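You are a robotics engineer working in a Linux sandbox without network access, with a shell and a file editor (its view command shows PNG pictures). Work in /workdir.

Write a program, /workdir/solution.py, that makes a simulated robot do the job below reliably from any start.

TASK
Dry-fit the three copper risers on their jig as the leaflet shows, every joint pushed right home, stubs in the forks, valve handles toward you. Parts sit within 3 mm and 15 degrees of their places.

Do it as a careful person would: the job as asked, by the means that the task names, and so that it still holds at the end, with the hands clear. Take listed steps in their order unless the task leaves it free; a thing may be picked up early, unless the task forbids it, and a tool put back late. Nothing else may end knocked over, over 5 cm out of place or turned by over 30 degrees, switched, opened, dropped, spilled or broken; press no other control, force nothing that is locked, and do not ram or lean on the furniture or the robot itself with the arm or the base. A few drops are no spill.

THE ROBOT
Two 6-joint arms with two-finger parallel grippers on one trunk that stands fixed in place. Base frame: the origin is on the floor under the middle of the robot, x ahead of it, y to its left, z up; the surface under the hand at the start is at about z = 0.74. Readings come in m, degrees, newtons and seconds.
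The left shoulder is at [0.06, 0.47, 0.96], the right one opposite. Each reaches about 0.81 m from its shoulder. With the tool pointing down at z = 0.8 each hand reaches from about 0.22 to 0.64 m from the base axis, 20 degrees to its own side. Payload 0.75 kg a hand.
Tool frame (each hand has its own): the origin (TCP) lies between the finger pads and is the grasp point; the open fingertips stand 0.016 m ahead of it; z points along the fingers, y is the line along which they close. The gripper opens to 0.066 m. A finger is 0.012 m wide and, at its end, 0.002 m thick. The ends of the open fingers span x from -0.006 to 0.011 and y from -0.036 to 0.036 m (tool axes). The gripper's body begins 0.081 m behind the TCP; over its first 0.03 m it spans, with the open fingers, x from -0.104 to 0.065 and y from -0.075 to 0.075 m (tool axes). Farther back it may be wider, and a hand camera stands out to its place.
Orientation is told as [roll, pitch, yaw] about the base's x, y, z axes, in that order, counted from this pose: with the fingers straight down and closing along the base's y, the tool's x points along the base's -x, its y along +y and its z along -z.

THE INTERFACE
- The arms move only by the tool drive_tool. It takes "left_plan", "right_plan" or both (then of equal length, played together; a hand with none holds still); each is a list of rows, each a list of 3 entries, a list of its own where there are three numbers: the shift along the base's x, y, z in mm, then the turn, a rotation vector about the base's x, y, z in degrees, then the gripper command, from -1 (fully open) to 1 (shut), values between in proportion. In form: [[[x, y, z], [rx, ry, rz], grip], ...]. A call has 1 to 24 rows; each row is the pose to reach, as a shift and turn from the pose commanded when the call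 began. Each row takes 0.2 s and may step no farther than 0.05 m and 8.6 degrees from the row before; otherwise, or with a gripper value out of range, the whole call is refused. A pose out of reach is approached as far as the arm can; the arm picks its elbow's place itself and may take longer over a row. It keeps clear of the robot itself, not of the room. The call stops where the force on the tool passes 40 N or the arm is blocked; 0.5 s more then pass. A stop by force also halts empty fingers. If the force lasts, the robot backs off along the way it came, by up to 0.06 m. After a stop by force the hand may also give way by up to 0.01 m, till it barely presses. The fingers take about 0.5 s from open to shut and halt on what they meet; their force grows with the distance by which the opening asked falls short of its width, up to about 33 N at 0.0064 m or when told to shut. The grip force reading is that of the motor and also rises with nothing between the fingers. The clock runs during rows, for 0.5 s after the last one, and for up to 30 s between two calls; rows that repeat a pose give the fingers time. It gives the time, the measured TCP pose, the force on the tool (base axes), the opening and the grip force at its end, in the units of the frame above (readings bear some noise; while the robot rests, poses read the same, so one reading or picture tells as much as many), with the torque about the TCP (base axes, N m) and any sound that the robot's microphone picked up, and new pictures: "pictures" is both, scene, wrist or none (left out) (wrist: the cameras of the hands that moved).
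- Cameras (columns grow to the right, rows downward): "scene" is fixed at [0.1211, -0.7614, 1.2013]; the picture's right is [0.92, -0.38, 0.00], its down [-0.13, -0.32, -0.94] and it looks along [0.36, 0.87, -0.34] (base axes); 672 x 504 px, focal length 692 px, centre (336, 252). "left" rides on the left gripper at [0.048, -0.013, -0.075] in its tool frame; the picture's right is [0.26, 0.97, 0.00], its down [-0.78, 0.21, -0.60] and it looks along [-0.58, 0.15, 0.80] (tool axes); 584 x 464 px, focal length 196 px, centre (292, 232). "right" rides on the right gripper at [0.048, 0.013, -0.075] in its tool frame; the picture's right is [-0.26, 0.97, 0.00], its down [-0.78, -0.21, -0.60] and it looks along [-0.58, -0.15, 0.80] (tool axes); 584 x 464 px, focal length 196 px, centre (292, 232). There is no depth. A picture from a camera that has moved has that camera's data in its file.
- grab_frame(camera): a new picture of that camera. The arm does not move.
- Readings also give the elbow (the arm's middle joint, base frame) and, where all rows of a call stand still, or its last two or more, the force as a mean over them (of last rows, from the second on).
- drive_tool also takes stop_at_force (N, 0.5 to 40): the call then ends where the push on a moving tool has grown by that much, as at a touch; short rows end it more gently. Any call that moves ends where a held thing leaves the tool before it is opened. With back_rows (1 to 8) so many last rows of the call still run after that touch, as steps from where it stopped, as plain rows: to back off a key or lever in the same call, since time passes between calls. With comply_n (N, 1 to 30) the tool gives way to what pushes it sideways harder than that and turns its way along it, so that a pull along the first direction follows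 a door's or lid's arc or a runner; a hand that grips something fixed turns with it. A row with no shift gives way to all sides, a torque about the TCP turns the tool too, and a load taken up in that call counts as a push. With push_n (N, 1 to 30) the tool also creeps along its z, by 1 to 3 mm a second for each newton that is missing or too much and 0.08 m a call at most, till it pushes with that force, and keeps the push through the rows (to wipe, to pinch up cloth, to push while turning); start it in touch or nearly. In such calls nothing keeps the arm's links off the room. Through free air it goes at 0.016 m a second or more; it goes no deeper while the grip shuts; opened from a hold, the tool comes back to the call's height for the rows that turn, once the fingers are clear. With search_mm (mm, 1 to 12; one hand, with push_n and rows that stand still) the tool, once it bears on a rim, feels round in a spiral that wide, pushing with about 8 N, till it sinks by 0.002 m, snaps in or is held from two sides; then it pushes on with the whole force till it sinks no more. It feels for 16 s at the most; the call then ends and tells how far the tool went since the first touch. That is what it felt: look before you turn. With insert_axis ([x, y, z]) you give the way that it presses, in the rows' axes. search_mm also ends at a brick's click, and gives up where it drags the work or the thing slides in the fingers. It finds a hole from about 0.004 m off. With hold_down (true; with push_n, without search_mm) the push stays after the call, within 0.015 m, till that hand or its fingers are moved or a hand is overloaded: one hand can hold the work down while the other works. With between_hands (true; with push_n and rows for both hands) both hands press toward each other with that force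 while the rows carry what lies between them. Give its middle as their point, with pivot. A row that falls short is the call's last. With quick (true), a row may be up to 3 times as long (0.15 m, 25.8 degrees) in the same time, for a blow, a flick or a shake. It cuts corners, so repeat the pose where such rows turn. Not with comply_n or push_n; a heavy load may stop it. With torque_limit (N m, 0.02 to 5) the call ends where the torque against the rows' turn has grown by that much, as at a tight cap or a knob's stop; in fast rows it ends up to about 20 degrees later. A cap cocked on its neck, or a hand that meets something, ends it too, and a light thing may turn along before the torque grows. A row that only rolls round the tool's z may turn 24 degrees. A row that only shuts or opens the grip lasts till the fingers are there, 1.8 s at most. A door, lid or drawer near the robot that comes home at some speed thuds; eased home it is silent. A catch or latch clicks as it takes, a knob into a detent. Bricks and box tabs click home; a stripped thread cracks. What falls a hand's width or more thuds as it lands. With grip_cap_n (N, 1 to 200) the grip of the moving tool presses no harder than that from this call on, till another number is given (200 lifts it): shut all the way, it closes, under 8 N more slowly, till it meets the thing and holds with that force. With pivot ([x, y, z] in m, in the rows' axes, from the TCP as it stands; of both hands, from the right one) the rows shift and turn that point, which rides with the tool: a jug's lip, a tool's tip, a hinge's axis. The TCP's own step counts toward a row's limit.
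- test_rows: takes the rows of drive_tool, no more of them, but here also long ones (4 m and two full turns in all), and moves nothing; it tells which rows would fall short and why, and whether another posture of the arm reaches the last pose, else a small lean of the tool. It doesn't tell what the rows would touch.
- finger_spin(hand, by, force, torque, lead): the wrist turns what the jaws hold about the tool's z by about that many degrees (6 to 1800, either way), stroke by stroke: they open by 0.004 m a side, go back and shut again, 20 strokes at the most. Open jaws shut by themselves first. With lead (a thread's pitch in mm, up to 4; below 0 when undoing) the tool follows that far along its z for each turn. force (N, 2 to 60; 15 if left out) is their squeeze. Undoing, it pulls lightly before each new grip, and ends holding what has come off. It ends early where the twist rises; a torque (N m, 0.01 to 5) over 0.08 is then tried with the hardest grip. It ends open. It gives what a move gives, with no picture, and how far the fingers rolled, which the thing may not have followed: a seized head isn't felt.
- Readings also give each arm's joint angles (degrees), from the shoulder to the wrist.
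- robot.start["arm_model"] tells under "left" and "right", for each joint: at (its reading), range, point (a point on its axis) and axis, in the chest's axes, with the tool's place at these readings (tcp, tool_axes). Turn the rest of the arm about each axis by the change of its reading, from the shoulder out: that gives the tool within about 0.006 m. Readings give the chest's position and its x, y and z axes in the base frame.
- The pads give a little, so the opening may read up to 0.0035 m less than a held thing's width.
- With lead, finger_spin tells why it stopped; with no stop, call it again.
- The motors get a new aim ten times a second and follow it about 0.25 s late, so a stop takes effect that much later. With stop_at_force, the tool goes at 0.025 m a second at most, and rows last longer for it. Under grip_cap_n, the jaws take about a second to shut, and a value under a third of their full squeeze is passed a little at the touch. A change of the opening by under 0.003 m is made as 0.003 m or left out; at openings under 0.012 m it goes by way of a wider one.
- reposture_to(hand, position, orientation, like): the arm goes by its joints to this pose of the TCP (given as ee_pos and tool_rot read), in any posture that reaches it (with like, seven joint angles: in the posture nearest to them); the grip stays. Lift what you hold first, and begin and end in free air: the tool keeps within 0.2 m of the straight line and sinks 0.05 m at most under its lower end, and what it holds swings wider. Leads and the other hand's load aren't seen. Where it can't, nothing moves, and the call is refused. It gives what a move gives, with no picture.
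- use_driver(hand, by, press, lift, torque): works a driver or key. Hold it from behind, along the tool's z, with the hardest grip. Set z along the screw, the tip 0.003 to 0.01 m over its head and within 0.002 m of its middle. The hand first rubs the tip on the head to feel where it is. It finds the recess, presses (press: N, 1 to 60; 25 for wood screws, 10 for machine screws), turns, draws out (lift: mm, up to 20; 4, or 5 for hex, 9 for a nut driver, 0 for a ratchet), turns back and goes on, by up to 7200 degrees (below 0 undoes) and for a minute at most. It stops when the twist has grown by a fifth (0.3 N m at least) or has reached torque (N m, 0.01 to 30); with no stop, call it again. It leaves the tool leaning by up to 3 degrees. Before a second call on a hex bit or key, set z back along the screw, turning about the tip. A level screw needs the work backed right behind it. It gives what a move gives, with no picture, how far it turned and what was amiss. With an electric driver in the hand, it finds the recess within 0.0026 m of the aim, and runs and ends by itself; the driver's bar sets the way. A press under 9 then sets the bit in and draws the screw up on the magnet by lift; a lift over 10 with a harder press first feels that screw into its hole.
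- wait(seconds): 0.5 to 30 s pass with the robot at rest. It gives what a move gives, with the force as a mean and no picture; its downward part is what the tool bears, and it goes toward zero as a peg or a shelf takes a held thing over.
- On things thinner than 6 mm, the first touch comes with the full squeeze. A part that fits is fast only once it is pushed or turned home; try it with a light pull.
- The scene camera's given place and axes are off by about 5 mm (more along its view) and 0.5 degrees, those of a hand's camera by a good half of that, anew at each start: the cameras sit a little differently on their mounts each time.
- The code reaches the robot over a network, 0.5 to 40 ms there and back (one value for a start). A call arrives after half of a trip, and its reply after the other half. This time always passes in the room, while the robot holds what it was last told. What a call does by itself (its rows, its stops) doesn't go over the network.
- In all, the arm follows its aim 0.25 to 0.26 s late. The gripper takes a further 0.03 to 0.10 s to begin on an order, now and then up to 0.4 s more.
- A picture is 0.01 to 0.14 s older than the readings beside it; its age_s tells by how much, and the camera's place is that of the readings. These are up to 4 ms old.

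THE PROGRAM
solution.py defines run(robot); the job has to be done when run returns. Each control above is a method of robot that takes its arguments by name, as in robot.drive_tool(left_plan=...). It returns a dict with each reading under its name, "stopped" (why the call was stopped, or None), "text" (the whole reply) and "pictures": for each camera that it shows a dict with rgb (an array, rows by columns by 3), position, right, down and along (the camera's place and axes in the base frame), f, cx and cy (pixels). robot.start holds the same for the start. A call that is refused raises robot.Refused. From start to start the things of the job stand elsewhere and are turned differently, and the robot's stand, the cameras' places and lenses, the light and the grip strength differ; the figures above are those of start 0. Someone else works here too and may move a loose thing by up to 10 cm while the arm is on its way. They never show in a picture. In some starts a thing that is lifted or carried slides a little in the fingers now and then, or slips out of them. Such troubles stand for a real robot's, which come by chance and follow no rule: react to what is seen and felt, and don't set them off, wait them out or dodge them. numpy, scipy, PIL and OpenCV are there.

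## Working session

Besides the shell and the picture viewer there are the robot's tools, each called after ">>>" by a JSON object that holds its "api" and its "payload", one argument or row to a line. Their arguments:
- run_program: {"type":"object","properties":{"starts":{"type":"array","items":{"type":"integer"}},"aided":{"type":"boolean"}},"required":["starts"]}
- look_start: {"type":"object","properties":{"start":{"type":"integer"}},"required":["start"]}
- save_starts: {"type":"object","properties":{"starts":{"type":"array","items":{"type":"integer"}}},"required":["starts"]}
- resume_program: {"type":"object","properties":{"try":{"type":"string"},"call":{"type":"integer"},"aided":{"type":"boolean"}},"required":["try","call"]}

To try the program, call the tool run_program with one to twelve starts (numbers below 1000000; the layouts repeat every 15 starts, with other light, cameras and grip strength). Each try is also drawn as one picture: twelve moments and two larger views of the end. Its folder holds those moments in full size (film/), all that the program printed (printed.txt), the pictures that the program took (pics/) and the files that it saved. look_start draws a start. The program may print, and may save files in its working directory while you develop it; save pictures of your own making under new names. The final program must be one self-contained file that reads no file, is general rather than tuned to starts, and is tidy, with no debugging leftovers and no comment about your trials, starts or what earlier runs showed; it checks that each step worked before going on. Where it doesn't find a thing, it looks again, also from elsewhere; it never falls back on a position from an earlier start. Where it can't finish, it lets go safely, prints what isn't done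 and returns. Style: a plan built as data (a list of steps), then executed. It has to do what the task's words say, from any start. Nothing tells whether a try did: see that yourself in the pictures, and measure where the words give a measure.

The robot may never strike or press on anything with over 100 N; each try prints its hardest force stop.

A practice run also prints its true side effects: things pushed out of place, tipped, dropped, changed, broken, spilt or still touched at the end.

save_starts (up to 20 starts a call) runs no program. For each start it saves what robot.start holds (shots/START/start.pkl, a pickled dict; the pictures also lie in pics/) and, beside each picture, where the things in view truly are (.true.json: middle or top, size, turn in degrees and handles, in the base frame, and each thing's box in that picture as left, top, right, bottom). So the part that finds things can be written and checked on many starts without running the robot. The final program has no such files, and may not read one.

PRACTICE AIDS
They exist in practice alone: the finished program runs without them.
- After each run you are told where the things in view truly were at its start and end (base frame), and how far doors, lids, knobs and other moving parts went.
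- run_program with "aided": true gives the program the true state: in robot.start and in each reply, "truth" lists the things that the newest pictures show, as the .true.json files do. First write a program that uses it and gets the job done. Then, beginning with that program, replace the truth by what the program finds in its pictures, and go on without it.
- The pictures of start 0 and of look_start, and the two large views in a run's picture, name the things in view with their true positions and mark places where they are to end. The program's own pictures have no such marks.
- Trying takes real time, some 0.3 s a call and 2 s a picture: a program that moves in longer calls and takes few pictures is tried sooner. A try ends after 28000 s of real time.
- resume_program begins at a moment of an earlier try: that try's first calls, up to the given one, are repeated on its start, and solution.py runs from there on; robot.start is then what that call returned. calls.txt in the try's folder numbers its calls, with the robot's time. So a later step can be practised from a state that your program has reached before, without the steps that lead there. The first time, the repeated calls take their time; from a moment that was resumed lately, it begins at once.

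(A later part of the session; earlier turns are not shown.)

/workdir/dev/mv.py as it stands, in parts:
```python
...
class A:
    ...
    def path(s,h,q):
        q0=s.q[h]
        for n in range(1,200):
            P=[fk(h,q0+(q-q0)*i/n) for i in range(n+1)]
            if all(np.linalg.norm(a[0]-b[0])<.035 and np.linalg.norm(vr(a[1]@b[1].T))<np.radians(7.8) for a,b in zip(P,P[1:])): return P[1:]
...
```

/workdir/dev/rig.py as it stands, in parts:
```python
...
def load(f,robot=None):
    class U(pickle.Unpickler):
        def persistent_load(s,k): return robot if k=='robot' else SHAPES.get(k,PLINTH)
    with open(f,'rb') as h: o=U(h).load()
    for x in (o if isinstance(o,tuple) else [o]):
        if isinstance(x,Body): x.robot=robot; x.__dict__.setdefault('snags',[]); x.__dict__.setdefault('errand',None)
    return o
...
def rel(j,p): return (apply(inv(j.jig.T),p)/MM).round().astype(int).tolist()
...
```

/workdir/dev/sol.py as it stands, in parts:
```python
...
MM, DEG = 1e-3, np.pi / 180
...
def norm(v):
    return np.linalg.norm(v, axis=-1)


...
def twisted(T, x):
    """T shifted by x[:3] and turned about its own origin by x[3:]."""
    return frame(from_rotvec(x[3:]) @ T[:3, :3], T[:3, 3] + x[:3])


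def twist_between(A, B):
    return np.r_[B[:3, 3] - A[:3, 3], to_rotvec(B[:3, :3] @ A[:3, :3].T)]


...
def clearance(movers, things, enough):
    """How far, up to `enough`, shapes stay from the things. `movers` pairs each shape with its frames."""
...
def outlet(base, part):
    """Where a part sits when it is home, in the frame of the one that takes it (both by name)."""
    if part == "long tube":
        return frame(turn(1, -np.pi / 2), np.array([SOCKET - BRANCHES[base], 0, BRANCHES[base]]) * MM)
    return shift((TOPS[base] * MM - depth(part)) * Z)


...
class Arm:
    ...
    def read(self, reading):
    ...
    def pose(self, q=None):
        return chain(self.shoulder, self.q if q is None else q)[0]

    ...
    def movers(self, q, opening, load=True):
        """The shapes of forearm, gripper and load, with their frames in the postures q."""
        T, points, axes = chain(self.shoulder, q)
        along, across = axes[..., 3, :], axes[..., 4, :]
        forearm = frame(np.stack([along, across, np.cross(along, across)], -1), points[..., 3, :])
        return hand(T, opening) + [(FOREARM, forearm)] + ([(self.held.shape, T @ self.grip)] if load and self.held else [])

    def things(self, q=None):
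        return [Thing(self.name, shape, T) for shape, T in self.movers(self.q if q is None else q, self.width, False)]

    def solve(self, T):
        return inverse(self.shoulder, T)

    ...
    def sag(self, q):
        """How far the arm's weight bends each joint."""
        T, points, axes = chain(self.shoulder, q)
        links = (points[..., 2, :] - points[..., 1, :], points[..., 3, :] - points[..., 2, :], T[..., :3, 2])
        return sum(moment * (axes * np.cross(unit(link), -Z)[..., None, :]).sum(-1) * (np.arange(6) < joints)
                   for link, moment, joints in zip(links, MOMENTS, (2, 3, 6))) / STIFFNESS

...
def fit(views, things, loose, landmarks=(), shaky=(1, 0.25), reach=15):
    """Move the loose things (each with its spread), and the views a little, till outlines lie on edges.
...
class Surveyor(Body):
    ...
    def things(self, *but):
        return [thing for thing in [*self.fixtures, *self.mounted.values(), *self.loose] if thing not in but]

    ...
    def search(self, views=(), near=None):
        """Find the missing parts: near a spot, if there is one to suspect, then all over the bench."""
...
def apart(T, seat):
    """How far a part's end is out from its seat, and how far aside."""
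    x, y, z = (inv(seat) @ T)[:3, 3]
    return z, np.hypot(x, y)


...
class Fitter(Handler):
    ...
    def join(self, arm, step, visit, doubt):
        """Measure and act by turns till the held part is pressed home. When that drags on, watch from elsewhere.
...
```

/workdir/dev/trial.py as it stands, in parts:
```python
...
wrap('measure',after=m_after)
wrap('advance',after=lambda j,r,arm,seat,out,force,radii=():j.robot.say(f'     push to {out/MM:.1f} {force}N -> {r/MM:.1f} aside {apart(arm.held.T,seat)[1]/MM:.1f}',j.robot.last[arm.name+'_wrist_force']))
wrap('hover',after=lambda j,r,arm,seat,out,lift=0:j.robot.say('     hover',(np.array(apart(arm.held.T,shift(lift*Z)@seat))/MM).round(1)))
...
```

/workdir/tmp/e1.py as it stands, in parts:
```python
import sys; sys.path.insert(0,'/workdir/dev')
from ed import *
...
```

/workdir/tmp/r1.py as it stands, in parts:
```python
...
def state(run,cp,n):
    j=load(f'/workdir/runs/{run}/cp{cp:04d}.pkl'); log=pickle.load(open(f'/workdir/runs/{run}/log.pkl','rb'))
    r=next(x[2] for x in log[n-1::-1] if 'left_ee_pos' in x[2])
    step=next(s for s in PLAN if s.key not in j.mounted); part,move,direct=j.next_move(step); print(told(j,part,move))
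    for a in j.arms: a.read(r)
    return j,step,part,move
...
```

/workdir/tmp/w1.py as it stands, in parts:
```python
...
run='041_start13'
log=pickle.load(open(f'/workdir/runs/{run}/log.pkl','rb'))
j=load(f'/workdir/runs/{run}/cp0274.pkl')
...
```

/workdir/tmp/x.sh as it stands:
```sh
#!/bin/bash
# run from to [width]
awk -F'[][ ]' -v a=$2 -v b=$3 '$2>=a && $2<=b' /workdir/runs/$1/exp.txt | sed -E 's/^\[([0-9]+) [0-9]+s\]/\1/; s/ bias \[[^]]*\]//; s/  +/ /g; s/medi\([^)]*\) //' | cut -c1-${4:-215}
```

```bash
cd /workdir && cat > tmp/hist.py <<'EOF'
"truth changes of parts on a riser, call by call"
import sys,pickle,numpy as np
log=pickle.load(open(f'/workdir/runs/{sys.argv[1]}/log.pkl','rb')); a,b=int(sys.argv[2]),int(sys.argv[3]); y=float(sys.argv[4]); last=None
for i in range(a-1,min(b,len(log))):
    n,k,r=log[i]
    if not r.get('truth'): continue
    T=sorted([t for t in r['truth'] if abs(t['centre'][1]*1e3-y)<35 and t['centre'][2]>.785 and t['centre'][0]>.4],key=lambda t:t['name'])
    s=' '.join(f"{t['name'].replace('bright ','').replace('copper ','')[:5]}({t['centre'][0]*1e3:.0f},{t['centre'][1]*1e3:.0f},{t['centre'][2]*1e3:.0f} t{t['tilt']})" for t in T)
    h=[x[:-5] for x in k if x.endswith('plan')]
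    if s!=last: print(i+1,n[:4],h,*[(np.array(r[x+'_ee_pos'])*1e3).round(1).tolist()+r[x+'_tool_rot'] for x in h[:1]],s)
    last=s
EOF
python3 tmp/hist.py 042_start22 580 602 -80; echo; tmp/x.sh 042_start21 330 378 190 | grep -E "fault|==|take"; python3 tmp/hist.py 042_start21 365 480 80
```

```text
580 driv ['left'] [416.0, -76.5, 852.2, 77.3, 29.9, -123.1] elbow(537,-80,836 t90) end c(425,-80,844 t92) long (483,-80,845 t91) mediu(546,-80,797 t1)
583 driv ['left'] [424.8, -76.3, 853.3, 77.7, 29.0, -123.9] elbow(536,-80,836 t90) end c(434,-80,845 t92) long (483,-80,845 t90) mediu(545,-80,797 t1)
586 driv ['left'] [430.7, -74.8, 855.1, 78.1, 28.3, -123.9] elbow(538,-80,836 t92) end c(439,-79,847 t92) long (485,-79,846 t90) mediu(546,-80,798 t2)
587 driv ['left'] [435.9, -75.9, 853.9, 74.5, 29.4, -124.2] elbow(538,-80,836 t92) end c(444,-80,845 t90) long (485,-80,846 t91) mediu(546,-80,798 t3)
588 driv ['left'] [437.3, -78.1, 856.4, 76.3, 30.6, -126.6] elbow(539,-80,837 t93) end c(446,-82,848 t91) long (487,-81,847 t89) mediu(547,-80,798 t3)
589 driv ['left'] [436.8, -76.8, 852.2, 75.8, 27.4, -126.3] elbow(538,-80,836 t91) end c(444,-81,844 t91) long (485,-80,845 t92) mediu(546,-80,798 t3)
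590 driv ['left'] [433.9, -79.2, 860.0, 78.8, 30.4, -124.1] elbow(537,-81,848 t87) end c(442,-83,852 t95) long (483,-82,854 t94) mediu(545,-80,797 t0)
591 driv ['left'] [433.9, -78.1, 859.3, 78.9, 30.5, -123.9] elbow(537,-81,848 t86) end c(442,-82,851 t95) long (483,-81,854 t94) mediu(545,-80,797 t0)
595 driv ['left'] [433.0, -81.1, 865.2, 81.8, 31.3, -123.9] elbow(536,-86,858 t85) end c(442,-85,858 t97) long (483,-86,862 t96) mediu(545,-80,797 t0)
596 driv ['left'] [433.1, -80.6, 864.7, 81.5, 31.2, -123.9] elbow(536,-85,857 t85) end c(442,-84,857 t97) long (483,-85,861 t96) mediu(545,-80,797 t0)
597 driv ['left'] [433.3, -80.0, 864.7, 81.5, 31.2, -123.8] elbow(537,-84,856 t85) end c(442,-84,857 t97) long (483,-84,861 t96) mediu(545,-80,797 t0)
598 driv ['left'] [433.4, -79.9, 865.0, 81.5, 31.3, -123.7] elbow(537,-84,857 t85) end c(442,-84,857 t97) long (483,-84,861 t96) mediu(545,-80,797 t0)
599 driv ['left'] [433.4, -79.9, 865.1, 81.6, 31.3, -123.7] mediu(545,-80,797 t0)

336 take long tube@[-190, -19] L c5.4 hold[0, 0, 54] d12 az-39/t20/r-180 > az1/t20/r-180
370 fault None 0.64 0.69 tee[1.5 0.3 -1.3|-3 0 -3] long[0.7 0.6 -0.9|0 -1 -0] rel 0.9 tee(538,80,845 t1 y-90) long(486,81,845 t91 y-75)
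370 == mount hot long tube -> [] clock 826 cpu 146 mem 502
370 take long tube@[-103, -190] R c5.9 hold[0, 0, 54] d12 az90/t9/r-180 > az1/t10/r-179
365 driv ['left'] [472.8, 70.8, 860.2, -0.1, 23.2, 177.5] tee(538,80,845 t1) long (486,80,845 t91) mediu(545,80,801 t1)
366 driv ['left'] [472.7, 71.0, 860.3, -0.2, 23.2, 177.4] tee(538,81,845 t0) long (486,81,845 t91) mediu(545,80,801 t1)
367 driv ['left'] [472.8, 70.8, 860.4, -0.2, 23.2, 177.5] tee(538,80,845 t1) long (486,81,845 t91) mediu(545,80,801 t1)
456 driv ['left'] [430.6, 93.7, 869.8, -18.1, 8.1, 94.8] tee(548,80,848 t13) long (500,95,860 t76) mediu(548,79,801 t6)
458 driv ['left'] [405.2, 68.3, 881.8, -42.0, -27.9, 82.4] tee(535,85,845 t4) long (489,109,840 t96) mediu(544,80,801 t2)
472 driv ['left'] [389.8, 67.9, 891.1, -19.1, 67.0, 163.0] tee(535,85,845 t4) end c(411,89,885 t87) long (489,109,840 t96) mediu(544,80,801 t2)
473 driv ['left'] [392.4, 59.3, 850.4, -43.9, 64.2, 134.6] tee(535,85,845 t4) end c(415,80,847 t90) long (489,109,840 t96) mediu(544,80,801 t2)
480 driv ['right'] [488.3, 33.0, 880.6, 28.4, 22.9, -55.0] tee(535,85,845 t4) end c(415,81,847 t90) long (489,109,840 t96) mediu(544,80,801 t2)
```

```bash
cd /workdir && cat > tmp/pl.py <<'EOF'
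"planned rows of calls: where they lead and their clearance"
import sys; sys.path.insert(0,'/workdir/dev')
from rig import *
run,cp,a,b,h=sys.argv[1],int(sys.argv[2]),int(sys.argv[3]),int(sys.argv[4]),sys.argv[5]
log=pickle.load(open(f'/workdir/runs/{run}/log.pkl','rb')); j=load(f'/workdir/runs/{run}/cp{cp:04d}.pkl'); arm=getattr(j,h)
aim=arm.pose(arm.aim)
for i in range(cp,b):
    n,k,r=log[i]
    if h+'_plan' not in k: continue
    rows=[twisted(aim,np.r_[np.array(p)*MM,np.array(w)*DEG]) for p,w,g in k[h+'_plan']]; aim=rows[-1]; arm.read(r)
    if i+1<a: continue
    Q=arm.solve(np.array(rows)); Q=Q+arm.sag(Q)+arm.offset
    print(i+1,len(rows),'q',(arm.q/DEG).round(1),'aim-q',((Q[-1]-arm.q)/DEG).round(1),'d',(twist_between(arm.pose(),arm.pose(Q[-1]))/np.repeat((MM,DEG),3)).round(1),r[h+'_wrist_force'],r['stopped'],[x for x in r if 'reach' in x or 'short' in x])
    if len(sys.argv)>6:
        for t in j.things():
            c=clearance(arm.movers(Q,arm.width,False),[t],.03)/MM
            if c.min()<15: print('     ',t.name,rel(j,t.middle),c.round().astype(int).tolist())
        print('     dq',(np.abs(np.diff(Q,axis=0)).max(1)/DEG).round().astype(int).tolist())
EOF
python3 tmp/pl.py 042_start22 566 583 597 left; python3 tmp/pl.py 042_start21 449 452 458 left c
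```

```text
583 7 q [-67.2  53.1  80.3 120.4  45.3 -23.3] aim-q [ 0.4 -0.1  0.   0.3 -0.2 -0.3] d [ 3.4  1.6  0.9 -0.2  0.1  0.2] [-0.7, -1.2, -0.9] None []
586 10 q [-66.4  53.   80.3 121.7  44.8 -24.7] aim-q [ 0.8 -0.  -0.  -0.2  0.   0.3] d [ 7.6  5.3  0.2  0.1 -0.   0.9] [-0.6, -4.6, -0.9] None []
587 13 q [-66.2  53.   77.9 115.3  42.4 -17.5] aim-q [ 1.  -0.1 -0.4 -0.2  0.1  0.2] d [10.6  5.5  3.4 -0.3 -0.2  1.2] [-2.4, 0.0, -0.3] None []
588 15 q [-65.3  52.7  79.4 122.3  41.7 -21.4] aim-q [1.3 0.2 0.4 0.7 0.1 0.9] d [11.3  9.4 -3.2  1.5 -0.8  0.7] [-1.7, -1.9, 1.8] None []
589 12 q [-65.3  52.7  79.7 121.9  41.1 -24.4] aim-q [ 1.5  0.2  0.  -0.4 -0.1  0.1] d [13.8 10.7 -2.8  0.2  0.3  1.7] [-0.9, -4.4, -1.5] None []
590 13 q [-66.2  53.4  78.9 122.   44.7 -22.1] aim-q [ 0.2  0.5  0.3 -0.  -0.   0.5] d [ 0.8  3.1 -7.8  1.1  0.1  0.1] [0.1, -1.2, 0.8] None []
591 9 q [-66.2  53.4  79.1 122.1  44.9 -22.3] aim-q [ 0.2  0.5  0.  -0.2 -0.2  0.6] d [ 0.7  2.  -7.1  1.1  0.2 -0. ] [-0.3, -0.2, 1.1] None []
592 9 q [-66.2  53.4  79.  121.9  44.9 -22. ] aim-q [ 0.2  0.5  0.1  0.1 -0.2  0.4] d [ 0.5  2.  -7.1  1.   0.2 -0.1] [0.5, -1.7, 0.3] None []
595 9 q [-66.1  53.5  79.5 126.2  46.4 -24.6] aim-q [ 0.3  0.5  0.3 -0.3 -0.2  1.1] d [ 1.8  4.1 -8.5  1.6  0.2  0.2] [0.8, -4.3, 1.1] None []
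596 11 q [-66.1  53.5  79.6 126.   46.3 -24.5] aim-q [ 0.3  0.6  0.2 -0.1 -0.1  1. ] d [ 1.7  3.5 -8.   1.5 -0.1  0.1] [-1.0, -0.3, 2.7] None []
597 10 q [-66.1  53.4  79.6 125.7  46.3 -24.3] aim-q [ 0.3  0.6  0.2  0.2 -0.1  0.8] d [ 1.5  3.  -8.1  1.5 -0.1 -0. ] [-0.5, -2.2, 2.0] None []
452 2 q [ -30.7   39.1   95.2 -107.3   49.4  118.4] aim-q [-0.1  0.   0.4 -0.5  0.1  0.5] d [-1.2  0.2 -1.5 -0.1  0.1  0.1] [0.7, 0.6, -0.8] None []
      jig [-22, 0, 37] [12, 12]
      long tube [-59, 81, 87] [12, 12]
     dq [0]
453 24 q [-60.6  42.2  67.3  14.4  82.6 -67.1] aim-q [-0.3  1.  -0.3  0.4  0.1 -0.5] d [-1.3 -0.1 -7.3  0.9 -0.1  0. ] [-2.9, 6.1, 0.4] None []
     dq [10, 10, 10, 10, 9, 9, 9, 9, 9, 8, 8, 8, 8, 7, 6, 6, 6, 6, 6, 6, 6, 6, 7]
454 12 q [ -68.6   56.9   64.5   51.3   76.3 -120.1] aim-q [-0.1  0.4 -0.2 -0.2  0.3 -0.2] d [-1.2  0.6 -3.   0.2  0.1  0.3] [0.5, 0.5, 0.0] None []
      blue valve [-263, 51, 7] [30, 30, 30, 30, 30, 29, 9, 6, 6, 6, 8, 9]
     dq [7, 7, 7, 7, 9, 8, 4, 0, 0, 0, 0]
456 18 q [ -47.6   29.3   86.8   10.2   49.1 -151.9] aim-q [ 2.2 -0.3 -0.1  0.8 -0.8  0. ] d [17.6 13.2  4.1 -0.4 -1.2  1.7] [-5.6, -2.3, -1.4] None []
      long tube [-59, 81, 87] [30, 30, 30, 18, 6, -3, -5, -6, -7, 1, 10, 15, 19, 22, 22, 20, 18, 18]
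      blue valve [-263, 51, 7] [9, 19, 29, 30, 30, 30, 30, 30, 30, 30, 30, 30, 30, 30, 30, 30, 30, 30]
     dq [3, 3, 3, 3, 3, 3, 3, 3, 3, 3, 3, 2, 1, 0, 0, 0, 0]
458 13 q [ -64.2   38.2   80.2   50.4   70.5 -160.4] aim-q [-0.1  0.1 -0.   0.   0.1 -0.1] d [-0.4 -0.  -0.8  0.1 -0.   0.1] [-0.7, 1.5, -0.4] None []
     dq [5, 5, 5, 5, 5, 5, 4, 2, 0, 0, 0, 0]
```

```bash
cd /workdir && cat > tmp/capst.py <<'EOF'
import sys,pickle,re,glob,numpy as np
what=sys.argv[1]
for run in sys.argv[2:]:
  for d in sorted(glob.glob(f'/workdir/runs/{run}')):
    log=pickle.load(open(d+'/log.pkl','rb')); L=open(d+'/exp.txt').read().split('\n'); take=None; start=0; pushes=meas=0; lays=[]
    jig=[float(x) for x in re.search(r'jig \[ *([-\d.]+) +([-\d.]+)',[l for l in L if 'survey jig' in l][0]).groups()]
    for l in L:
        m=re.match(r'\[(\d+) \d+s\] (.*)',l)
        if not m: continue
        n,t=int(m[1]),m[2]
        if t.startswith('take'): take=t; start=n; pushes=meas=0; lays=[]
        pushes+='push to' in t; meas+='  meas' in t
        if t.strip().startswith('lay'): lays.append(round(float(re.findall(r'-?\d+\.?\d*',t)[-1])))
        m=re.match(r'== mount (\w+) '+what+r' -> (\[.*?\])',t)
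        if m and take and pushes:
            y=jig[1]+{'hot':80,'cold':0,'return':-80}[m[1]]
            zs=[x['centre'][2]*1e3-(845 if 'tee' in x['name'] else 835.5) for c in log[start:n] for x in c[2].get('truth') or [] if ('tee' in x['name'] or 'elbow' in x['name']) and abs(x['centre'][1]*1e3-y)<20 and x['centre'][2]>.8]
            g=re.search(r'\] ([LR]) c([\d.]+) hold(\S+ \S+ \S+) d(\d+) .* > az(-?\d+)/t(\d+)/r(-?\d+)',take); az,ti,ro=map(float,g.groups()[4:])
            print(d[-11:].lstrip('s/').ljust(11),m[1].ljust(6),g[1],'c'+g[2].ljust(4),f'd{g[4]:2} az{az:4.0f} t{ti:3.0f} r{ro:4.0f} close{np.degrees(np.arcsin(abs(np.sin(np.radians(ti))*np.sin(np.radians(ro))))):3.0f}',f'calls {n-start:3d} meas {meas:2d} push {pushes:2d} lift {max(zs):3.0f}',m[2][:5],lays)
EOF
python3 tmp/capst.py cap '04[012]*' | sort -k2,3 -s
```

```text
040_start5  cold   L c7.2  d12 az  -6 t 61 r 166 close 12 calls  30 meas  4 push  3 lift   1 [] []
040_start3  cold   R c5.6  d12 az  21 t 43 r-153 close 18 calls  30 meas  4 push  3 lift   1 [] []
040_start8  cold   R c5.8  d12 az  27 t 45 r-145 close 24 calls  30 meas  4 push  3 lift   1 [] []
040_start3  hot    L c6.6  d12 az -20 t 43 r 153 close 18 calls  29 meas  4 push  3 lift   1 [] []
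040_start5  hot    L c9.5  d12 az   1 t 90 r  -0 close  0 calls  68 meas 13 push  9 lift   1 [] []
040_start8  hot    L c6.0  d12 az   1 t 60 r-180 close  0 calls  63 meas 12 push  7 lift   1 [] []
041_start2  return L c7.0  d12 az  -7 t 40 r 171 close  6 calls  39 meas  4 push  6 lift   2 [] [0, 1]
041_start8  return L c5.5  d12 az -20 t 43 r 153 close 18 calls  35 meas  4 push  4 lift   2 [] [-1, -1]
040_start3  return R c6.2  d8  az   7 t 60 r-166 close 12 calls  35 meas  4 push  3 lift   2 ['rev []
040_start5  return R c6.7  d12 az  17 t 65 r-146 close 30 calls  30 meas  4 push  3 lift   2 [] []
040_start8  return R c6.5  d12 az   6 t 50 r-172 close  6 calls  47 meas  7 push  9 lift   2 ['rev []
041_start3  return R c5.2  d12 az   6 t 50 r-172 close  6 calls  33 meas  4 push  5 lift   2 [] [-2, -1]
041_start5  return R c5.8  d12 az  14 t 42 r-162 close 12 calls  48 meas  8 push  5 lift   2 [] [-1, 0]
040_start10 cold   L c6.2  d12 az  -7 t 40 r 171 close  6 calls  42 meas  6 push  7 lift   1 [] []
042_start16 cold   L c4.6  d12 az -14 t 41 r 162 close 12 calls  35 meas  4 push  5 lift   2 [] [-1, 0]
042_start22 cold   L c6.0  d12 az  -7 t 60 r 166 close 12 calls  34 meas  4 push  5 lift   1 [] [-1, 0]
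042_start15 cold   R c5.1  d12 az  20 t 43 r-153 close 18 calls 170 meas 33 push 41 lift   2 [] [0, 0, 0, 0, 0]
042_start21 cold   R c4.6  d12 az  15 t 42 r-162 close 12 calls  38 meas  4 push  8 lift   1 [] [0, -1]
042_start24 cold   R c4.9  d12 az   6 t 41 r-171 close  6 calls  44 meas  4 push  9 lift   1 [] [1, 0]
042_start26 cold   R c5.2  d12 az  13 t 42 r-162 close 12 calls  39 meas  4 push  6 lift   1 [] [-2, 0]
040_start10 hot    L c6.7  d12 az -20 t 43 r 153 close 18 calls  30 meas  4 push  3 lift   1 [] []
042_start16 hot    L c5.1  d12 az  -5 t 50 r 172 close  6 calls  34 meas  4 push  6 lift   1 [] [-1, -1]
042_start21 hot    L c6.6  d8  az   7 t 71 r-161 close 18 calls  51 meas 10 push  3 lift   0 ['rev [0, -1]
042_start22 hot    L c6.0  d12 az  -7 t 60 r 166 close 12 calls  37 meas  4 push  5 lift   2 [] [-2, -1]
042_start24 hot    L c4.7  d12 az -14 t 42 r 162 close 12 calls  37 meas  4 push  6 lift   1 [] [0, 0]
042_start15 hot    R c7.0  d12 az  31 t 48 r-138 close 30 calls  35 meas  4 push  7 lift   3 [] [-1, 0]
042_start26 hot    R c5.7  d12 az  -1 t 50 r 180 close  0 calls  51 meas  7 push  7 lift   1 [] [-1, 0]
042_start22 return L c9.5  d12 az -27 t 75 r 117 close 59 calls  36 meas  4 push  5 lift  22 ['rev [6, 7]
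040_start10 return R c6.4  d12 az  15 t 52 r-157 close 18 calls  42 meas  8 push  5 lift   2 ['rev []
041_start10 return R c5.4  d12 az  10 t 51 r-165 close 12 calls  36 meas  4 push  7 lift   4 [] [-2, -1]
041_start13 return R c4.6  d12 az   7 t 40 r-171 close  6 calls  56 meas  5 push 17 lift   4 ['rev [-2, -1, -1]
042_start16 return R c5.1  d12 az  26 t 45 r-145 close 24 calls  38 meas  4 push  4 lift   2 [] [-2, -1]
042_start24 return R c5.8  d12 az  13 t 42 r-162 close 12 calls  43 meas  5 push  7 lift   2 [] [-2, 0]
042_start26 return R c5.2  d12 az  -6 t 51 r 172 close  6 calls  35 meas  4 push  4 lift   2 [] [-1, -2]
```

```bash
cd /workdir && tmp/x.sh 042_start15 481 646 150 | grep -v hover | head -70
```

```text
481 sight True 0.59 [-0. 0.5 -1.4] [-0. 0. 0.] [300.6 -28.8 744.3] cap(296,-31,747 t0 y83)
485 width 0.0163
488 watch d101 axis108 own81
490 meas [ 2.1 -2. 27.3] tilt 1 0.67 0.56 slip [-0.2 0.1 0.1] [0. 0. 1.] long[0.2 0.4 -0.4|0 -1 -0] tee(537,0,845 t179 y90) long(486,0,845 t89 y76) ca
494 meas [-0.1 -0.2 18.9] tilt 2 0.71 0.48 slip [-0.4 0.1 0.4] [0. 2. 1.] long[0.1 0.3 -0.4|-0 -1 -0] tee(537,0,845 t179 y90) long(486,0,845 t89 y76) 
495 push to 7.8 0.5N -> 11.6 aside 0.8 [0.6, 3.9, -3.6]
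497 meas [ 1. -1.5 12.9] tilt 4 0.64 0.52 slip [0.7 0.4 0.2] [1. 6. 2.] long[2.2 1.0 -0.3|0 -1 -2] tee(539,-1,845 t179 y88) long(487,1,845 t89 y69) ca
501 meas [-0.1 0.2 19.5] tilt 2 0.66 0.60 slip [ 0.7 -0.2 0.2] [1. 7. 1.] long[1.2 0.7 -0.3|-0 -1 -2] tee(538,-1,845 t179 y89) long(487,1,845 t89 y73)
502 push to 8.8 0.5N -> 9.3 aside 0.9 [-2.6, -2.2, 2.0]
504 meas [-0. -0. 12.3] tilt 1 0.55 0.53 slip [ 1.1 0.1 -0.4] [1. 7. 1.] long[3.8 1.0 -0.4|-0 -1 -3] tee(539,-1,845 t178 y88) long(487,1,845 t89 y69) 
507 meas [-0.1 1.7 15.3] tilt 1 0.39 0.61 slip [ 1.1 -0.3 -0.6] [2. 8. 1.] long[-1.8 1.0 -0.1|0 -1 -1] long(481,1,845 t89 y-10) cap(427,3,845 t83 y106
509 push to 7.7 0.5N -> 9.5 aside 0.8 [-0.4, 0.1, 1.6]
511 meas [ 0. 0.1 11.4] tilt 3 0.53 0.62 slip [ 1. -0.4 -0.6] [3. 8. 0.] long[-0.1 0.9 -0.5|-0 -1 -2] tee(539,0,845 t179 y90) long(484,1,845 t89 y2) c
516 watch d132 axis59 own104
518 meas [ 1.7 0.4 19. ] tilt 1 0.42 0.59 slip [ 1.3 -0.3 -1. ] [2. 7. 0.] long[-0.7 0.3 -0.5|-0 1 -1] tee(537,0,845 t179 y91) long(478,1,845 t89 y-22
520 push to 7.7 0.5N -> 12.8 aside 2.9 [-0.5, 1.1, 2.3]
522 meas [-0.3 1.6 14.4] tilt 2 0.41 0.60 slip [ 1.3 -0.3 -1.1] [2. 8. 0.] long[0.8 1.3 -0.8|-0 -1 -2] cap(430,4,844 t82 y107) long(482,2,845 t88 y14)
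526 meas [ 0.8 0.1 16.7] tilt 1 0.52 0.64 slip [ 1.1 -0.3 -0.7] [3. 7. 1.] long[-0.4 0.4 -0.7|-0 -0 -2] tee(538,0,845 t179 y91) long(480,1,845 t89 y-1
527 push to 7.7 0.5N -> 12.4 aside 2.6 [-5.0, -5.9, 2.6]
529 meas [-0.9 1. 14.4] tilt 3 0.51 0.61 slip [ 0.9 -0.4 -0.5] [3. 7. 0.] long[1.6 0.3 0.5|0 -3 -3] cap(431,3,843 t82 y106) long(483,1,844 t87 y9) tee
533 meas [ 1. 0. 16.8] tilt 1 0.49 0.64 slip [ 1.1 -0.3 -0.8] [3. 7. 0.] long[-0.1 0.4 -0.7|-0 -0 -1] tee(538,0,845 t179 y91) long(480,0,845 t89 y-54)
534 push to 7.7 0.5N -> 12.7 aside 3.2 [-2.3, -2.7, 2.2]
536 meas [-0.3 0.7 14.2] tilt 1 0.48 0.57 slip [ 1.3 -0.4 -1.2] [3. 8. 0.] long[1.4 0.5 0.0|0 -2 -3] cap(431,4,844 t83 y104) long(483,1,845 t88 y3) te
540 meas [ 0.7 -0.3 16.8] tilt 1 0.55 0.64 slip [ 1.4 -0.3 -1.3] [3. 8. 1.] long[-0.1 0.4 -0.6|-0 0 -1] tee(537,0,845 t180 y90) long(479,1,845 t89 y-6
541 push to 7.7 0.5N -> 12.4 aside 2.6 [-3.3, -1.4, 2.4]
543 watch d117 axis100 own52
545 meas [-2.6 1.2 13.5] tilt 1 0.43 0.55 slip [ 1.4 -0.1 -1.1] [3. 8. 1.] long[1.6 0.5 0.0|0 -0 -0] cap(432,2,843 t82 y108) long(484,1,844 t87 y1) te
549 meas [-0.4 -1.2 16.1] tilt 1 0.55 0.58 slip [ 1.3 -0.1 -0.9] [3. 7. 2.] long[-2.8 0.8 -0.6|-0 0 -2] tee(537,0,845 t179 y90) long(481,1,845 t89 y-5
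550 push to 7.7 0.5N -> 9.8 aside 0.8 [-2.2, -3.1, 2.0]
552 meas [-1.1 0.5 13.7] tilt 1 0.46 0.56 slip [ 1.4 -0.2 -1.1] [3. 8. 1.] long[0.7 0.6 -0.3|0 0 -1] cap(431,2,844 t82 y107) long(483,1,845 t88 y5) te
555 meas [-2.4 0.7 18.9] tilt 1 0.38 0.56 slip [ 1. -0.3 -0.6] [3. 8. 1.] long[-1.3 0.5 0.0|0 1 -1] cap(424,2,844 t82 y109) tee(538,0,845 t179 y89) lo
560 push to 7.7 0.5N -> 10.2 aside 3.2 [-1.1, 1.2, 1.6]
562 meas [-2.3 1.4 13.3] tilt 0 0.38 0.56 slip [ 1.3 -0.2 -0.9] [4. 8. 1.] long[2.1 0.7 0.3|0 1 -1] long(484,1,845 t88 y0) cap(432,3,845 t81 y111) tee
565 meas [ 0.8 -0.5 15.8] tilt 1 0.60 0.56 slip [ 1.3 -0.1 -1. ] [4. 8. 1.] long[-2.1 0.4 -0.5|-0 -0 -2] tee(537,0,845 t179 y91) long(479,0,845 t89 y-
566 push to 7.7 0.5N -> 11.7 aside 1.9 [-4.6, -4.8, 2.2]
568 meas [-2.2 1. 13.7] tilt 1 0.45 0.55 slip [ 1.3 -0.3 -1. ] [4. 8. 2.] long[-0.1 0.3 -0.1|0 0 -1] cap(430,2,843 t82 y109) long(482,1,844 t87 y3) te
571 watch d149 axis84 own86
573 meas [-1. -0.4 15.8] tilt 1 0.53 0.49 slip [ 1. -0.2 -0.2] [4. 8. 1.] long[-3.5 0.5 -0.3|-0 -2 -2] cap(424,2,843 t83 y107) long(481,1,845 t88 y3) 
574 push to 7.7 0.5N -> 12.4 aside 2.0 [-4.8, -5.6, 1.5]
576 meas [-0.2 0.8 15. ] tilt 2 0.46 0.63 slip [ 1.1 -0.2 -0.5] [4. 8. 2.] long[-1.2 0.7 -0.4|-0 -3 -1] cap(427,2,842 t84 y105) long(483,1,845 t87 y8)
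578 push to 7.7 0.5N -> 11.8 aside 2.3 [-2.9, -1.4, 0.8]
580 meas [-0.3 0.4 12.6] tilt 1 0.57 0.54 slip [ 1.1 -0.3 -0.6] [4. 8. 2.] long[-0.5 0.5 -0.2|-0 -3 -2] cap(431,3,842 t84 y106) long(483,1,844 t87 y5)
583 meas [ 0.3 -0. 18. ] tilt 1 0.45 0.55 slip [ 1.2 -0.1 -0.8] [4. 8. 3.] long[-0.3 -0.1 -0.3|-0 -4 -1] cap(425,1,842 t84 y106) long(479,0,844 t86 y3
584 push to 7.7 0.5N -> 12.7 aside 2.9 [-3.8, -3.6, 1.2]
586 meas [-0.1 0.2 16.4] tilt 2 0.44 0.54 slip [ 1.2 -0.2 -0.8] [4. 8. 3.] long[3.3 0.5 -0.3|-0 -4 -2] cap(431,2,842 t84 y107) long(483,1,844 t86 y10)
587 push to 10.2 0.5N -> 14.7 aside 2.9 [-5.6, -2.8, 3.5]
589 meas [-1.7 1.8 11.7] tilt 1 0.48 0.52 slip [ 1.1 -0.5 -0.6] [4. 9. 3.] long[0.1 0.7 0.2|0 -4 -2] cap(432,4,841 t85 y102) long(484,1,844 t85 y13) t
592 meas [-0. 0.3 16.5] tilt 1 0.48 0.55 slip [ 1. -0.2 -0.4] [4. 8. 3.] long[3.1 0.1 -0.1|-0 -4 -2] cap(430,2,842 t84 y105) long(482,0,844 t86 y18) t
594 push to 10.2 0.5N -> 13.7 aside 1.8 [-3.6, -1.9, 2.6]
595 watch d130 axis92 own101
597 meas [-0.3 0.1 10.2] tilt 1 0.47 0.50 slip [ 1.4 0.1 -0.9] [4. 8. 3.] long[-0.2 0.9 -0.8|0 -3 -1] cap(433,2,841 t86 y100) long(484,1,844 t86 y11) 
598 push to 6.7 2.5N -> 7.9 aside 2.0 [-0.4, 3.2, -2.7]
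599 push to 4.4 2.5N -> 5.6 aside 1.9 [-1.5, 2.3, -1.8]
600 push to 2.1 2.5N -> 6.1 aside 1.3 [-6.5, -5.3, 1.9]
601 push to 2.5 2.5N -> 4.7 aside 3.4 [-1.7, 2.7, -1.7]
602 push to 1.1 2.5N -> 4.9 aside 3.0 [-6.9, -7.9, 3.7]
603 push to 1.5 2.5N -> 4.8 aside 5.5 [-0.1, 7.0, -1.4]
604 push to 0.9 2.5N -> 4.5 aside 3.6 [-6.3, -6.0, 1.4]
607 lay [-7.2 0. -0. ]
609 meas [0.1 0.2 6.9] tilt 0 0.66 0.56 slip [ 1. -0. -0.5] [4. 7. 3.] long[-0.0 0.4 -0.2|0 -1 0] tee(538,1,845 t179 y90) long(487,1,845 t89 y-48) cap
610 push to 3.5 2.5N -> 4.3 aside 2.0 [-2.0, 1.4, -2.5]
611 push to 0.8 2.5N -> 3.7 aside 2.7 [-3.0, 0.5, -1.1]
612 push to 0.3 2.5N -> 4.7 aside 2.7 [-6.6, -5.0, 2.6]
613 push to 1.1 2.5N -> 3.3 aside 4.4 [-0.7, 3.8, -1.0]
614 push to -0.3 2.5N -> 3.1 aside 4.1 [-4.7, -3.5, 2.4]
615 push to -0.3 2.5N -> 3.7 aside 3.9 [-3.1, 1.0, -1.5]
616 push to -0.1 2.5N -> 3.0 aside 3.7 [-3.8, -1.2, 2.9]
618 lay [-5.9 0.4 -0.1]
620 meas [ 0.1 -0.1 6.5] tilt 0 0.64 0.54 slip [ 0.8 0.1 -0.5] [5. 7. 3.] long[0.3 0.5 0.0|0 -0 0] tee(538,1,845 t179 y90) long(486,1,845 t90 y-91) ca
621 push to 2.7 2.5N -> 3.6 aside 1.2 [-2.8, 0.5, -0.6]
```

```bash
cd /workdir && cat > tmp/cp.py <<'EOF'
import sys,glob,re; sys.path.insert(0,'/workdir/dev')
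from rig import *
def loadfit(f):
    V,things,loose,a,k,seen=load(f)
    for v in V: v.rgb=cv2.imdecode(v.rgb,1)
    return V,things,loose,a,k,seen
for run in sys.argv[1:]:
  L={int(m[1]):m for l in open(f'/workdir/runs/{run}/exp.txt') if (m:=re.match(r'\[(\d+) \d+s\]   meas (.*?) bias.*slip \[.*?\] \[(.*?)\]',l))}
  last=0;row=[]
  for f in sorted(glob.glob(f'/workdir/runs/{run}/fits/*_measure.pkl')):
    n=int(f[-16:-12]); V,things,loose,a,k,seen=load(f); base,part=list(loose)
    if part.name!='cap' or n not in L: continue
    V,things,loose,a,k,seen=loadfit(f); base,part=list(loose)
    t=min((t for t in seen if 'end cap' in t['name']),key=lambda t:norm(np.array(t['centre'])-part.middle))
    if norm(np.array(t['centre'])-part.middle)>.015: continue
    pitch=lambda T:np.arccos(T[2,2])/DEG
    p0=pitch(part.T); fit(V,things,loose,*a,**k)
    if n-last>19 and row: print(run[4:],last,' '.join(row[:13]),flush=True); row=[]
    last=n; out=apart(part.T,base.T@outlet('long tube','cap'))[0]/MM
    row.append(f"[o{out:.0f} t{t['tilt']-90} p{p0-90:.0f} e{pitch(part.T)-90:.0f} s{L[n][3].split()[1][:-1]}]")
  print(run[4:],last,' '.join(row[:13]))
EOF
(OMP_NUM_THREADS=1 python3 tmp/cp.py 042_start15 042_start16 042_start22 040_start5 > tmp/cm1.txt &  OMP_NUM_THREADS=1 python3 tmp/cp.py 042_start24 042_start26 040_start8 040_start10 040_start3 > tmp/cm2.txt; wait); cat tmp/cm?.txt | cut -c1-290
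```

```text
start15 640 [o27 t-1 p-0 e-0 s0] [o19 t0 p1 e3 s2] [o13 t-1 p1 e5 s6] [o19 t-6 p0 e1 s7] [o12 t-6 p1 e1 s7] [o15 t-7 p1 e2 s8] [o13 t-8 p1 e1 s8] [o19 t-7 p1 e1 s7] [o14 t-8 p-1 e-0 s8] [o17 t-9 p-1 e-1 s7] [o14 t-8 p-0 e-0 s7] [o17 t-8 p0 e-0 s7] [o14 t-7 p0 e1 s8]
start15 691 [o28 t0 p-0 e-2 s-1] [o18 t3 p1 e2 s-1] [o7 t3 p2 e3 s-1] [o-1 t3 p1 e1 s-1]
start16 484 [o27 t0 p0 e-2 s-1] [o18 t3 p2 e1 s-2] [o7 t3 p0 e0 s-2] [o-1 t3 p1 e1 s-1]
start16 519 [o29 t0 p-0 e-0 s-0] [o17 t2 p1 e1 s-0] [o8 t1 p0 e1 s-0] [o-1 t3 p1 e2 s1]
start16 556 [o30 t0 p-0 e-1 s2] [o17 t1 p1 e0 s0] [o8 t2 p1 e1 s-0] [o-2 t4 p1 e4 s3]
start22 523 [o28 t-1 p-1 e-3 s-2] [o18 t3 p0 e0 s-2] [o9 t2 p0 e1 s-1] [o-1 t3 p0 e2 s0]
start22 559 [o29 t-1 p-1 e0 s1] [o18 t-1 p-0 e-1 s0] [o9 t0 p0 e1 s0] [o-2 t3 p0 e2 s2]
start22 594 [o29 t0 p-1 e-2 s-0] [o17 t2 p0 e0 s0] [o10 t2 p-0 e-0 s1] [o-2 t5 p1 e2 s0]
start5 532 [o30 t-1 p0 e-3 s-3] [o17 t3 p1 e2 s-2] [o6 t3 p1 e4 s1] [o-1 t-1 p1 e1 s1]
start5 600 [o29 t0 p0 e-3 s4] [o16 t4 p2 e1 s4] [o19 t0 p-3 e-4 s5] [o17 t6 p1 e1 s6] [o19 t5 p-0 e0 s6] [o11 t5 p-0 e-1 s6] [o8 t3 p1 e-0 s7] [o18 t3 p1 e1 s9] [o8 t5 p1 e3 s7] [o11 t0 p0 e-0 s8] [o18 t1 p1 e2 s7] [o8 t1 p1 e2 s6] [o-2 t0 p1 e2 s5]
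start5 646 [o28 t0 p0 e-0 s-2] [o20 t4 p2 e2 s-3] [o11 t4 p3 e5 s0] [o-1 t1 p3 e3 s0]
start24 601 [o27 t0 p0 e3 s3] [o18 t-3 p0 e3 s6] [o9 t-6 p1 e0 s8] [o-1 t-5 p1 e2 s6]
start24 638 [o29 t0 p0 e-0 s-0] [o18 t2 p1 e2 s0] [o8 t1 p1 e1 s2] [o1 t0 p1 e1 s1]
start24 682 [o29 t1 p1 e-0 s-1] [o19 t2 p1 e0 s-1] [o18 t2 p1 e-0 s-1] [o6 t3 p1 e2 s-1] [o-2 t3 p2 e4 s-0]
start26 475 [o30 t0 p1 e-1 s-1] [o17 t2 p1 e1 s-1] [o8 t2 p1 e1 s-1] [o-0 t2 p1 e2 s-0]
start26 526 [o27 t1 p0 e-0 s-1] [o19 t2 p1 e1 s-1] [o12 t2 p1 e3 s1] [o21 t1 p2 e1 s0] [o19 t1 p1 e1 s-0] [o7 t1 p1 e2 s1] [o-1 t1 p1 e4 s1]
start26 563 [o33 t1 p0 e-2 s-2] [o19 t4 p1 e3 s-1] [o9 t3 p2 e3 s-1] [o-1 t2 p2 e2 s-0]
start8 584 [o30 t0 p-0 e-1 s-0] [o16 t2 p0 e2 s1] [o6 t1 p0 e0 s1] [o-1 t0 p-0 e-1 s-0] [o27 t0 p-0 e-1 s-0] [o18 t1 p0 e-0 s-0] [o9 t1 p-0 e1 s1] [o16 t1 p1 e1 s1] [o13 t0 p0 e3 s3] [o18 t-2 p0 e1 s4] [o13 t-4 p-0 e0 s5] [o18 t-4 p1 e-5 s-1] [o13 t1 p-0 e-1 s-2]
start8 631 [o29 t0 p-0 e1 s1] [o15 t3 p4 e4 s2] [o13 t1 p2 e2 s2] [o7 t5 p2 e0 s-0] [o1 t5 p2 e1 s-1] [o2 t5 p2 e1 s-3] [o0 t4 p2 e-0 s-6]
start8 674 [o3 t5 p-0 e0 s1] [o0 t5 p0 e1 s7] [o5 t5 p5 e8 s9] [o-2 t4 p3 e3 s9]
start8 998 [o1 t4 p-1 e-2 s-2] [o21 t5 p1 e-1 s-3] [o22 t5 p-1 e-4 s-8] [o22 t5 p-6 e-7 s-9] [o18 t12 p-1 e-2 s-11] [o18 t12 p-2 e-1 s-11] [o18 t12 p-2 e-3 s-13] [o17 t12 p-4 e-5 s-15] [o17 t12 p-6 e-7 s-17] [o18 t12 p-8 e-7 s-15] [o16 t12 p-7 e-8 s-17] [o15 t19 p-1 e-1 s-17] [o15 t19 p-1 
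start10 587 [o28 t0 p-0 e2 s3] [o18 t-2 p1 e2 s4] [o6 t-4 p1 e3 s7] [o2 t-3 p0 e-0 s7] [o4 t-2 p0 e-0 s7] [o-1 t-2 p0 e0 s7] [o27 t0 p-0 e-1 s-0] [o19 t1 p-0 e2 s2] [o7 t-1 p1 e1 s1] [o0 t0 p1 e1 s2]
start10 645 [o27 t0 p-0 e-2 s-1] [o17 t3 p1 e2 s-0] [o12 t2 p1 e1 s-0] [o19 t2 p1 e1 s-0] [o9 t1 p-0 e-1 s-1] [o18 t3 p1 e1 s-1] [o6 t3 p1 e0 s-1] [o1 t4 p1 e1 s-1]
start10 683 [o2 t4 p-0 e2 s4] [o0 t4 p2 e7 s8] [o-0 t1 p1 e2 s9]
start3 462 [o29 t0 p-0 e0 s0] [o19 t0 p0 e-1 s-0] [o7 t1 p0 e3 s3] [o-1 t0 p0 e4 s7] [o28 t0 p-0 e0 s0] [o17 t0 p0 e0 s0] [o10 t0 p0 e2 s1] [o-1 t0 p1 e2 s2]
start3 497 [o28 t0 p-0 e2 s2] [o16 t1 p3 e3 s2] [o3 t2 p4 e5 s3] [o-1 t5 p4 e3 s1]
start3 533 [o1 t4 p-0 e9 s9] [o-2 t1 p1 e2 s10]
```

```bash
cd /workdir && for p in "medium tube" tee elbow "long tube" "short tube" "(?:blue|red) valve" arrester; do echo "$p: $(python3 tmp/capst.py "$p" '04[12]*' 2>&1 | sed -E 's/.*meas +([0-9]+) push +([0-9]+) lift +(-?[0-9]+) (..).*/\1\/\2\4/; s/\[\]//; s/\[./R/' | tr '\n' ' ')"; done; grep -E "^\[[0-9]+ [0-9]+s\] (take|==|RECOVER|search|  sight|   !!)" runs/042_start24/exp.txt | cut -c1-250 | grep -v "sight True" | sed -n '/mount return cap/,$p' | head -50
```

```text
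medium tube: Traceback (most recent call last):   File "/workdir/tmp/capst.py", line 19, in <module>     print(dR11:].lstrip('s/').ljust(11),m[1].ljust(6),g[1],'c'+g[2].ljust(4),f'd{g[4]:2} az{az:4.0f} t{ti:3.0f} r{ro:4.0f} close{np.degrees(np.arcsin(abs(np.sin(np.radians(ti))*np.sin(np.radians(ro))))):3.0f}',f'calls {n-start:3d} meas {meas:2d} push {pushes:2d} lift {max(zs):3.0f}',m[2][:5],lays)                                                                                                                                                                                                                                                                               ~~~^^^^ ValueError: max() iterable argument is empty 
tee: 4/3 4/3 4/3 4/3 4/4 4/3 4/3 4/3 4/3 4/4 4/3 4/3 
elbow: 4/3 4/3 4/4 4/3 4/3 4/4 4/3 4/3 5/5 4/3 4/3 4/3 5/5 
long tube: 4/5 4/4 4/5 12/9 8/6 6/7 4/6R 4/4 4/4 4/6 8/7 4/6 4/6 4/4 4/5 6/6 12/8 4/4 6/6 16/10 4/4 6/6 4/6 4/3 6/8 
short tube: 4/3 4/3 4/4 10/12 4/3 
(?:blue|red) valve: 4/3 4/3 4/3 
arrester: 6/7 4/3 
[689 1705s] == mount return cap -> [] clock 1449 cpu 149 mem 520
[689 1706s] take short tube@[-260, 11] R c3.3 hold[0, 0, 32] d2 az79/t60/r-0 > az17/t60/r-0
[727 1779s] == mount cold short tube -> [] clock 1522 cpu 153 mem 520
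[727 1779s] take short tube@[-210, -112] L c4.9 hold[0, 0, 32] d8 az-41/t61/r-0 > az-54/t60/r0
[803 1933s] == mount hot short tube -> [] clock 1654 cpu 159 mem 520
[803 1934s] take blue valve@[-206, 83] R c5.1 hold[0, 0, 20] d2 az6/t50/r-0 > az14/t50/r-0
[832 1996s] == mount cold blue valve -> [] clock 1706 cpu 163 mem 520
[832 1998s] take red valve@[-175, -211] R c6.5 hold[0, 0, 20] d2 az-79/t1/r178 > az-20/t0/r-155 STAGE[-240, 0, 6]
[837 2014s]   sight False 0.33 [-0.3  3.8 -0.2] [ 1.  0. -2.] [ 467.8 -262.2  764.9] red (471,-256,764 t9 y176)
[837 2014s] RECOVER a red valve is not where it was ['work', 'mount', 'fetch', 'carry', 'take']
[893 2206s] search done, missing ['red valve'] ['arre[419, 225, 779]', 'arre[469, 174, 782]']
[893 2206s] == recovered, missing ['red valve'] clock 1888 cpu 203 mem 520
[893 2206s] RECOVER no red valve is to be found ['work', 'mount', 'fetch', 'next_move']
[915 2254s] search done, missing [] ['arre[419, 225, 779]', 'arre[469, 174, 782]', 'red [468, -261, 765]']
[915 2254s] == recovered, missing [] clock 1944 cpu 210 mem 520
[915 2254s] take red valve@[-174, -206] R c6.5 hold[0, 0, 20] d2 az-109/t1/r150 > az-20/t0/r-155 STAGE[-240, 0, 6]
[928 2280s] take red valve@[-239, 0] L c6.3 hold[0, 0, 43] d12 az-75/t70/r0 > az-16/t70/r-0
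[941 2300s] RECOVER a red valve is not where it was ['work', 'mount', 'fetch', 'take', 'grip']
[952 2326s] search done, missing [] ['arre[419, 225, 779]', 'arre[469, 174, 782]', 'red [407, -57, 765]']
[952 2326s] == recovered, missing [] clock 2030 cpu 214 mem 520
[952 2326s] take red valve@[-238, -3] L c6.0 hold[0, 0, 43] d12 az-72/t70/r1 > az-16/t70/r-0
[961 2338s] RECOVER a red valve is not where it was ['work', 'mount', 'fetch', 'take', 'grip']
[973 2385s] search done, missing [] ['arre[419, 225, 779]', 'arre[469, 174, 782]', 'red [402, -56, 763]']
[973 2385s] == recovered, missing [] clock 2085 cpu 223 mem 520
[973 2385s] take red valve@[-243, -1] L c6.9 hold[0, 0, 43] d12 az-68/t61/r1 > az-16/t60/r-0
[982 2403s] RECOVER a red valve is not where it was ['work', 'mount', 'fetch', 'take', 'grip']
[994 2440s] search done, missing [] ['arre[419, 225, 779]', 'arre[469, 174, 782]', 'red [405, -60, 765]']
[994 2440s] == recovered, missing [] clock 2133 cpu 226 mem 520
[994 2440s] take red valve@[-240, -6] L c7.3 hold[0, 0, 43] d12 az-63/t60/r0 > az-16/t60/r-0
[1004 2459s] RECOVER a red valve is not where it was ['work', 'mount', 'fetch', 'take', 'grip']
[1060 2658s] search done, missing ['red valve'] ['arre[419, 225, 779]', 'arre[469, 174, 782]']
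[1060 2658s] == recovered, missing ['red valve'] clock 2326 cpu 267 mem 520
[1060 2658s] RECOVER no red valve is to be found ['work', 'mount', 'fetch', 'next_move']
[1081 2699s] search done, missing [] ['arre[419, 225, 779]', 'arre[469, 174, 782]', 'red [401, -63, 764]']
[1081 2699s] == recovered, missing [] clock 2376 cpu 273 mem 520
[1081 2699s] take red valve@[-244, -9] L c7.5 hold[-29, 0, 38] d12 az-41/t60/r1 > az-1/t60/r-0
[1094 2713s] RECOVER None None
[1094 2713s] == recovered, missing [] clock 2398 cpu 273 mem 520
```

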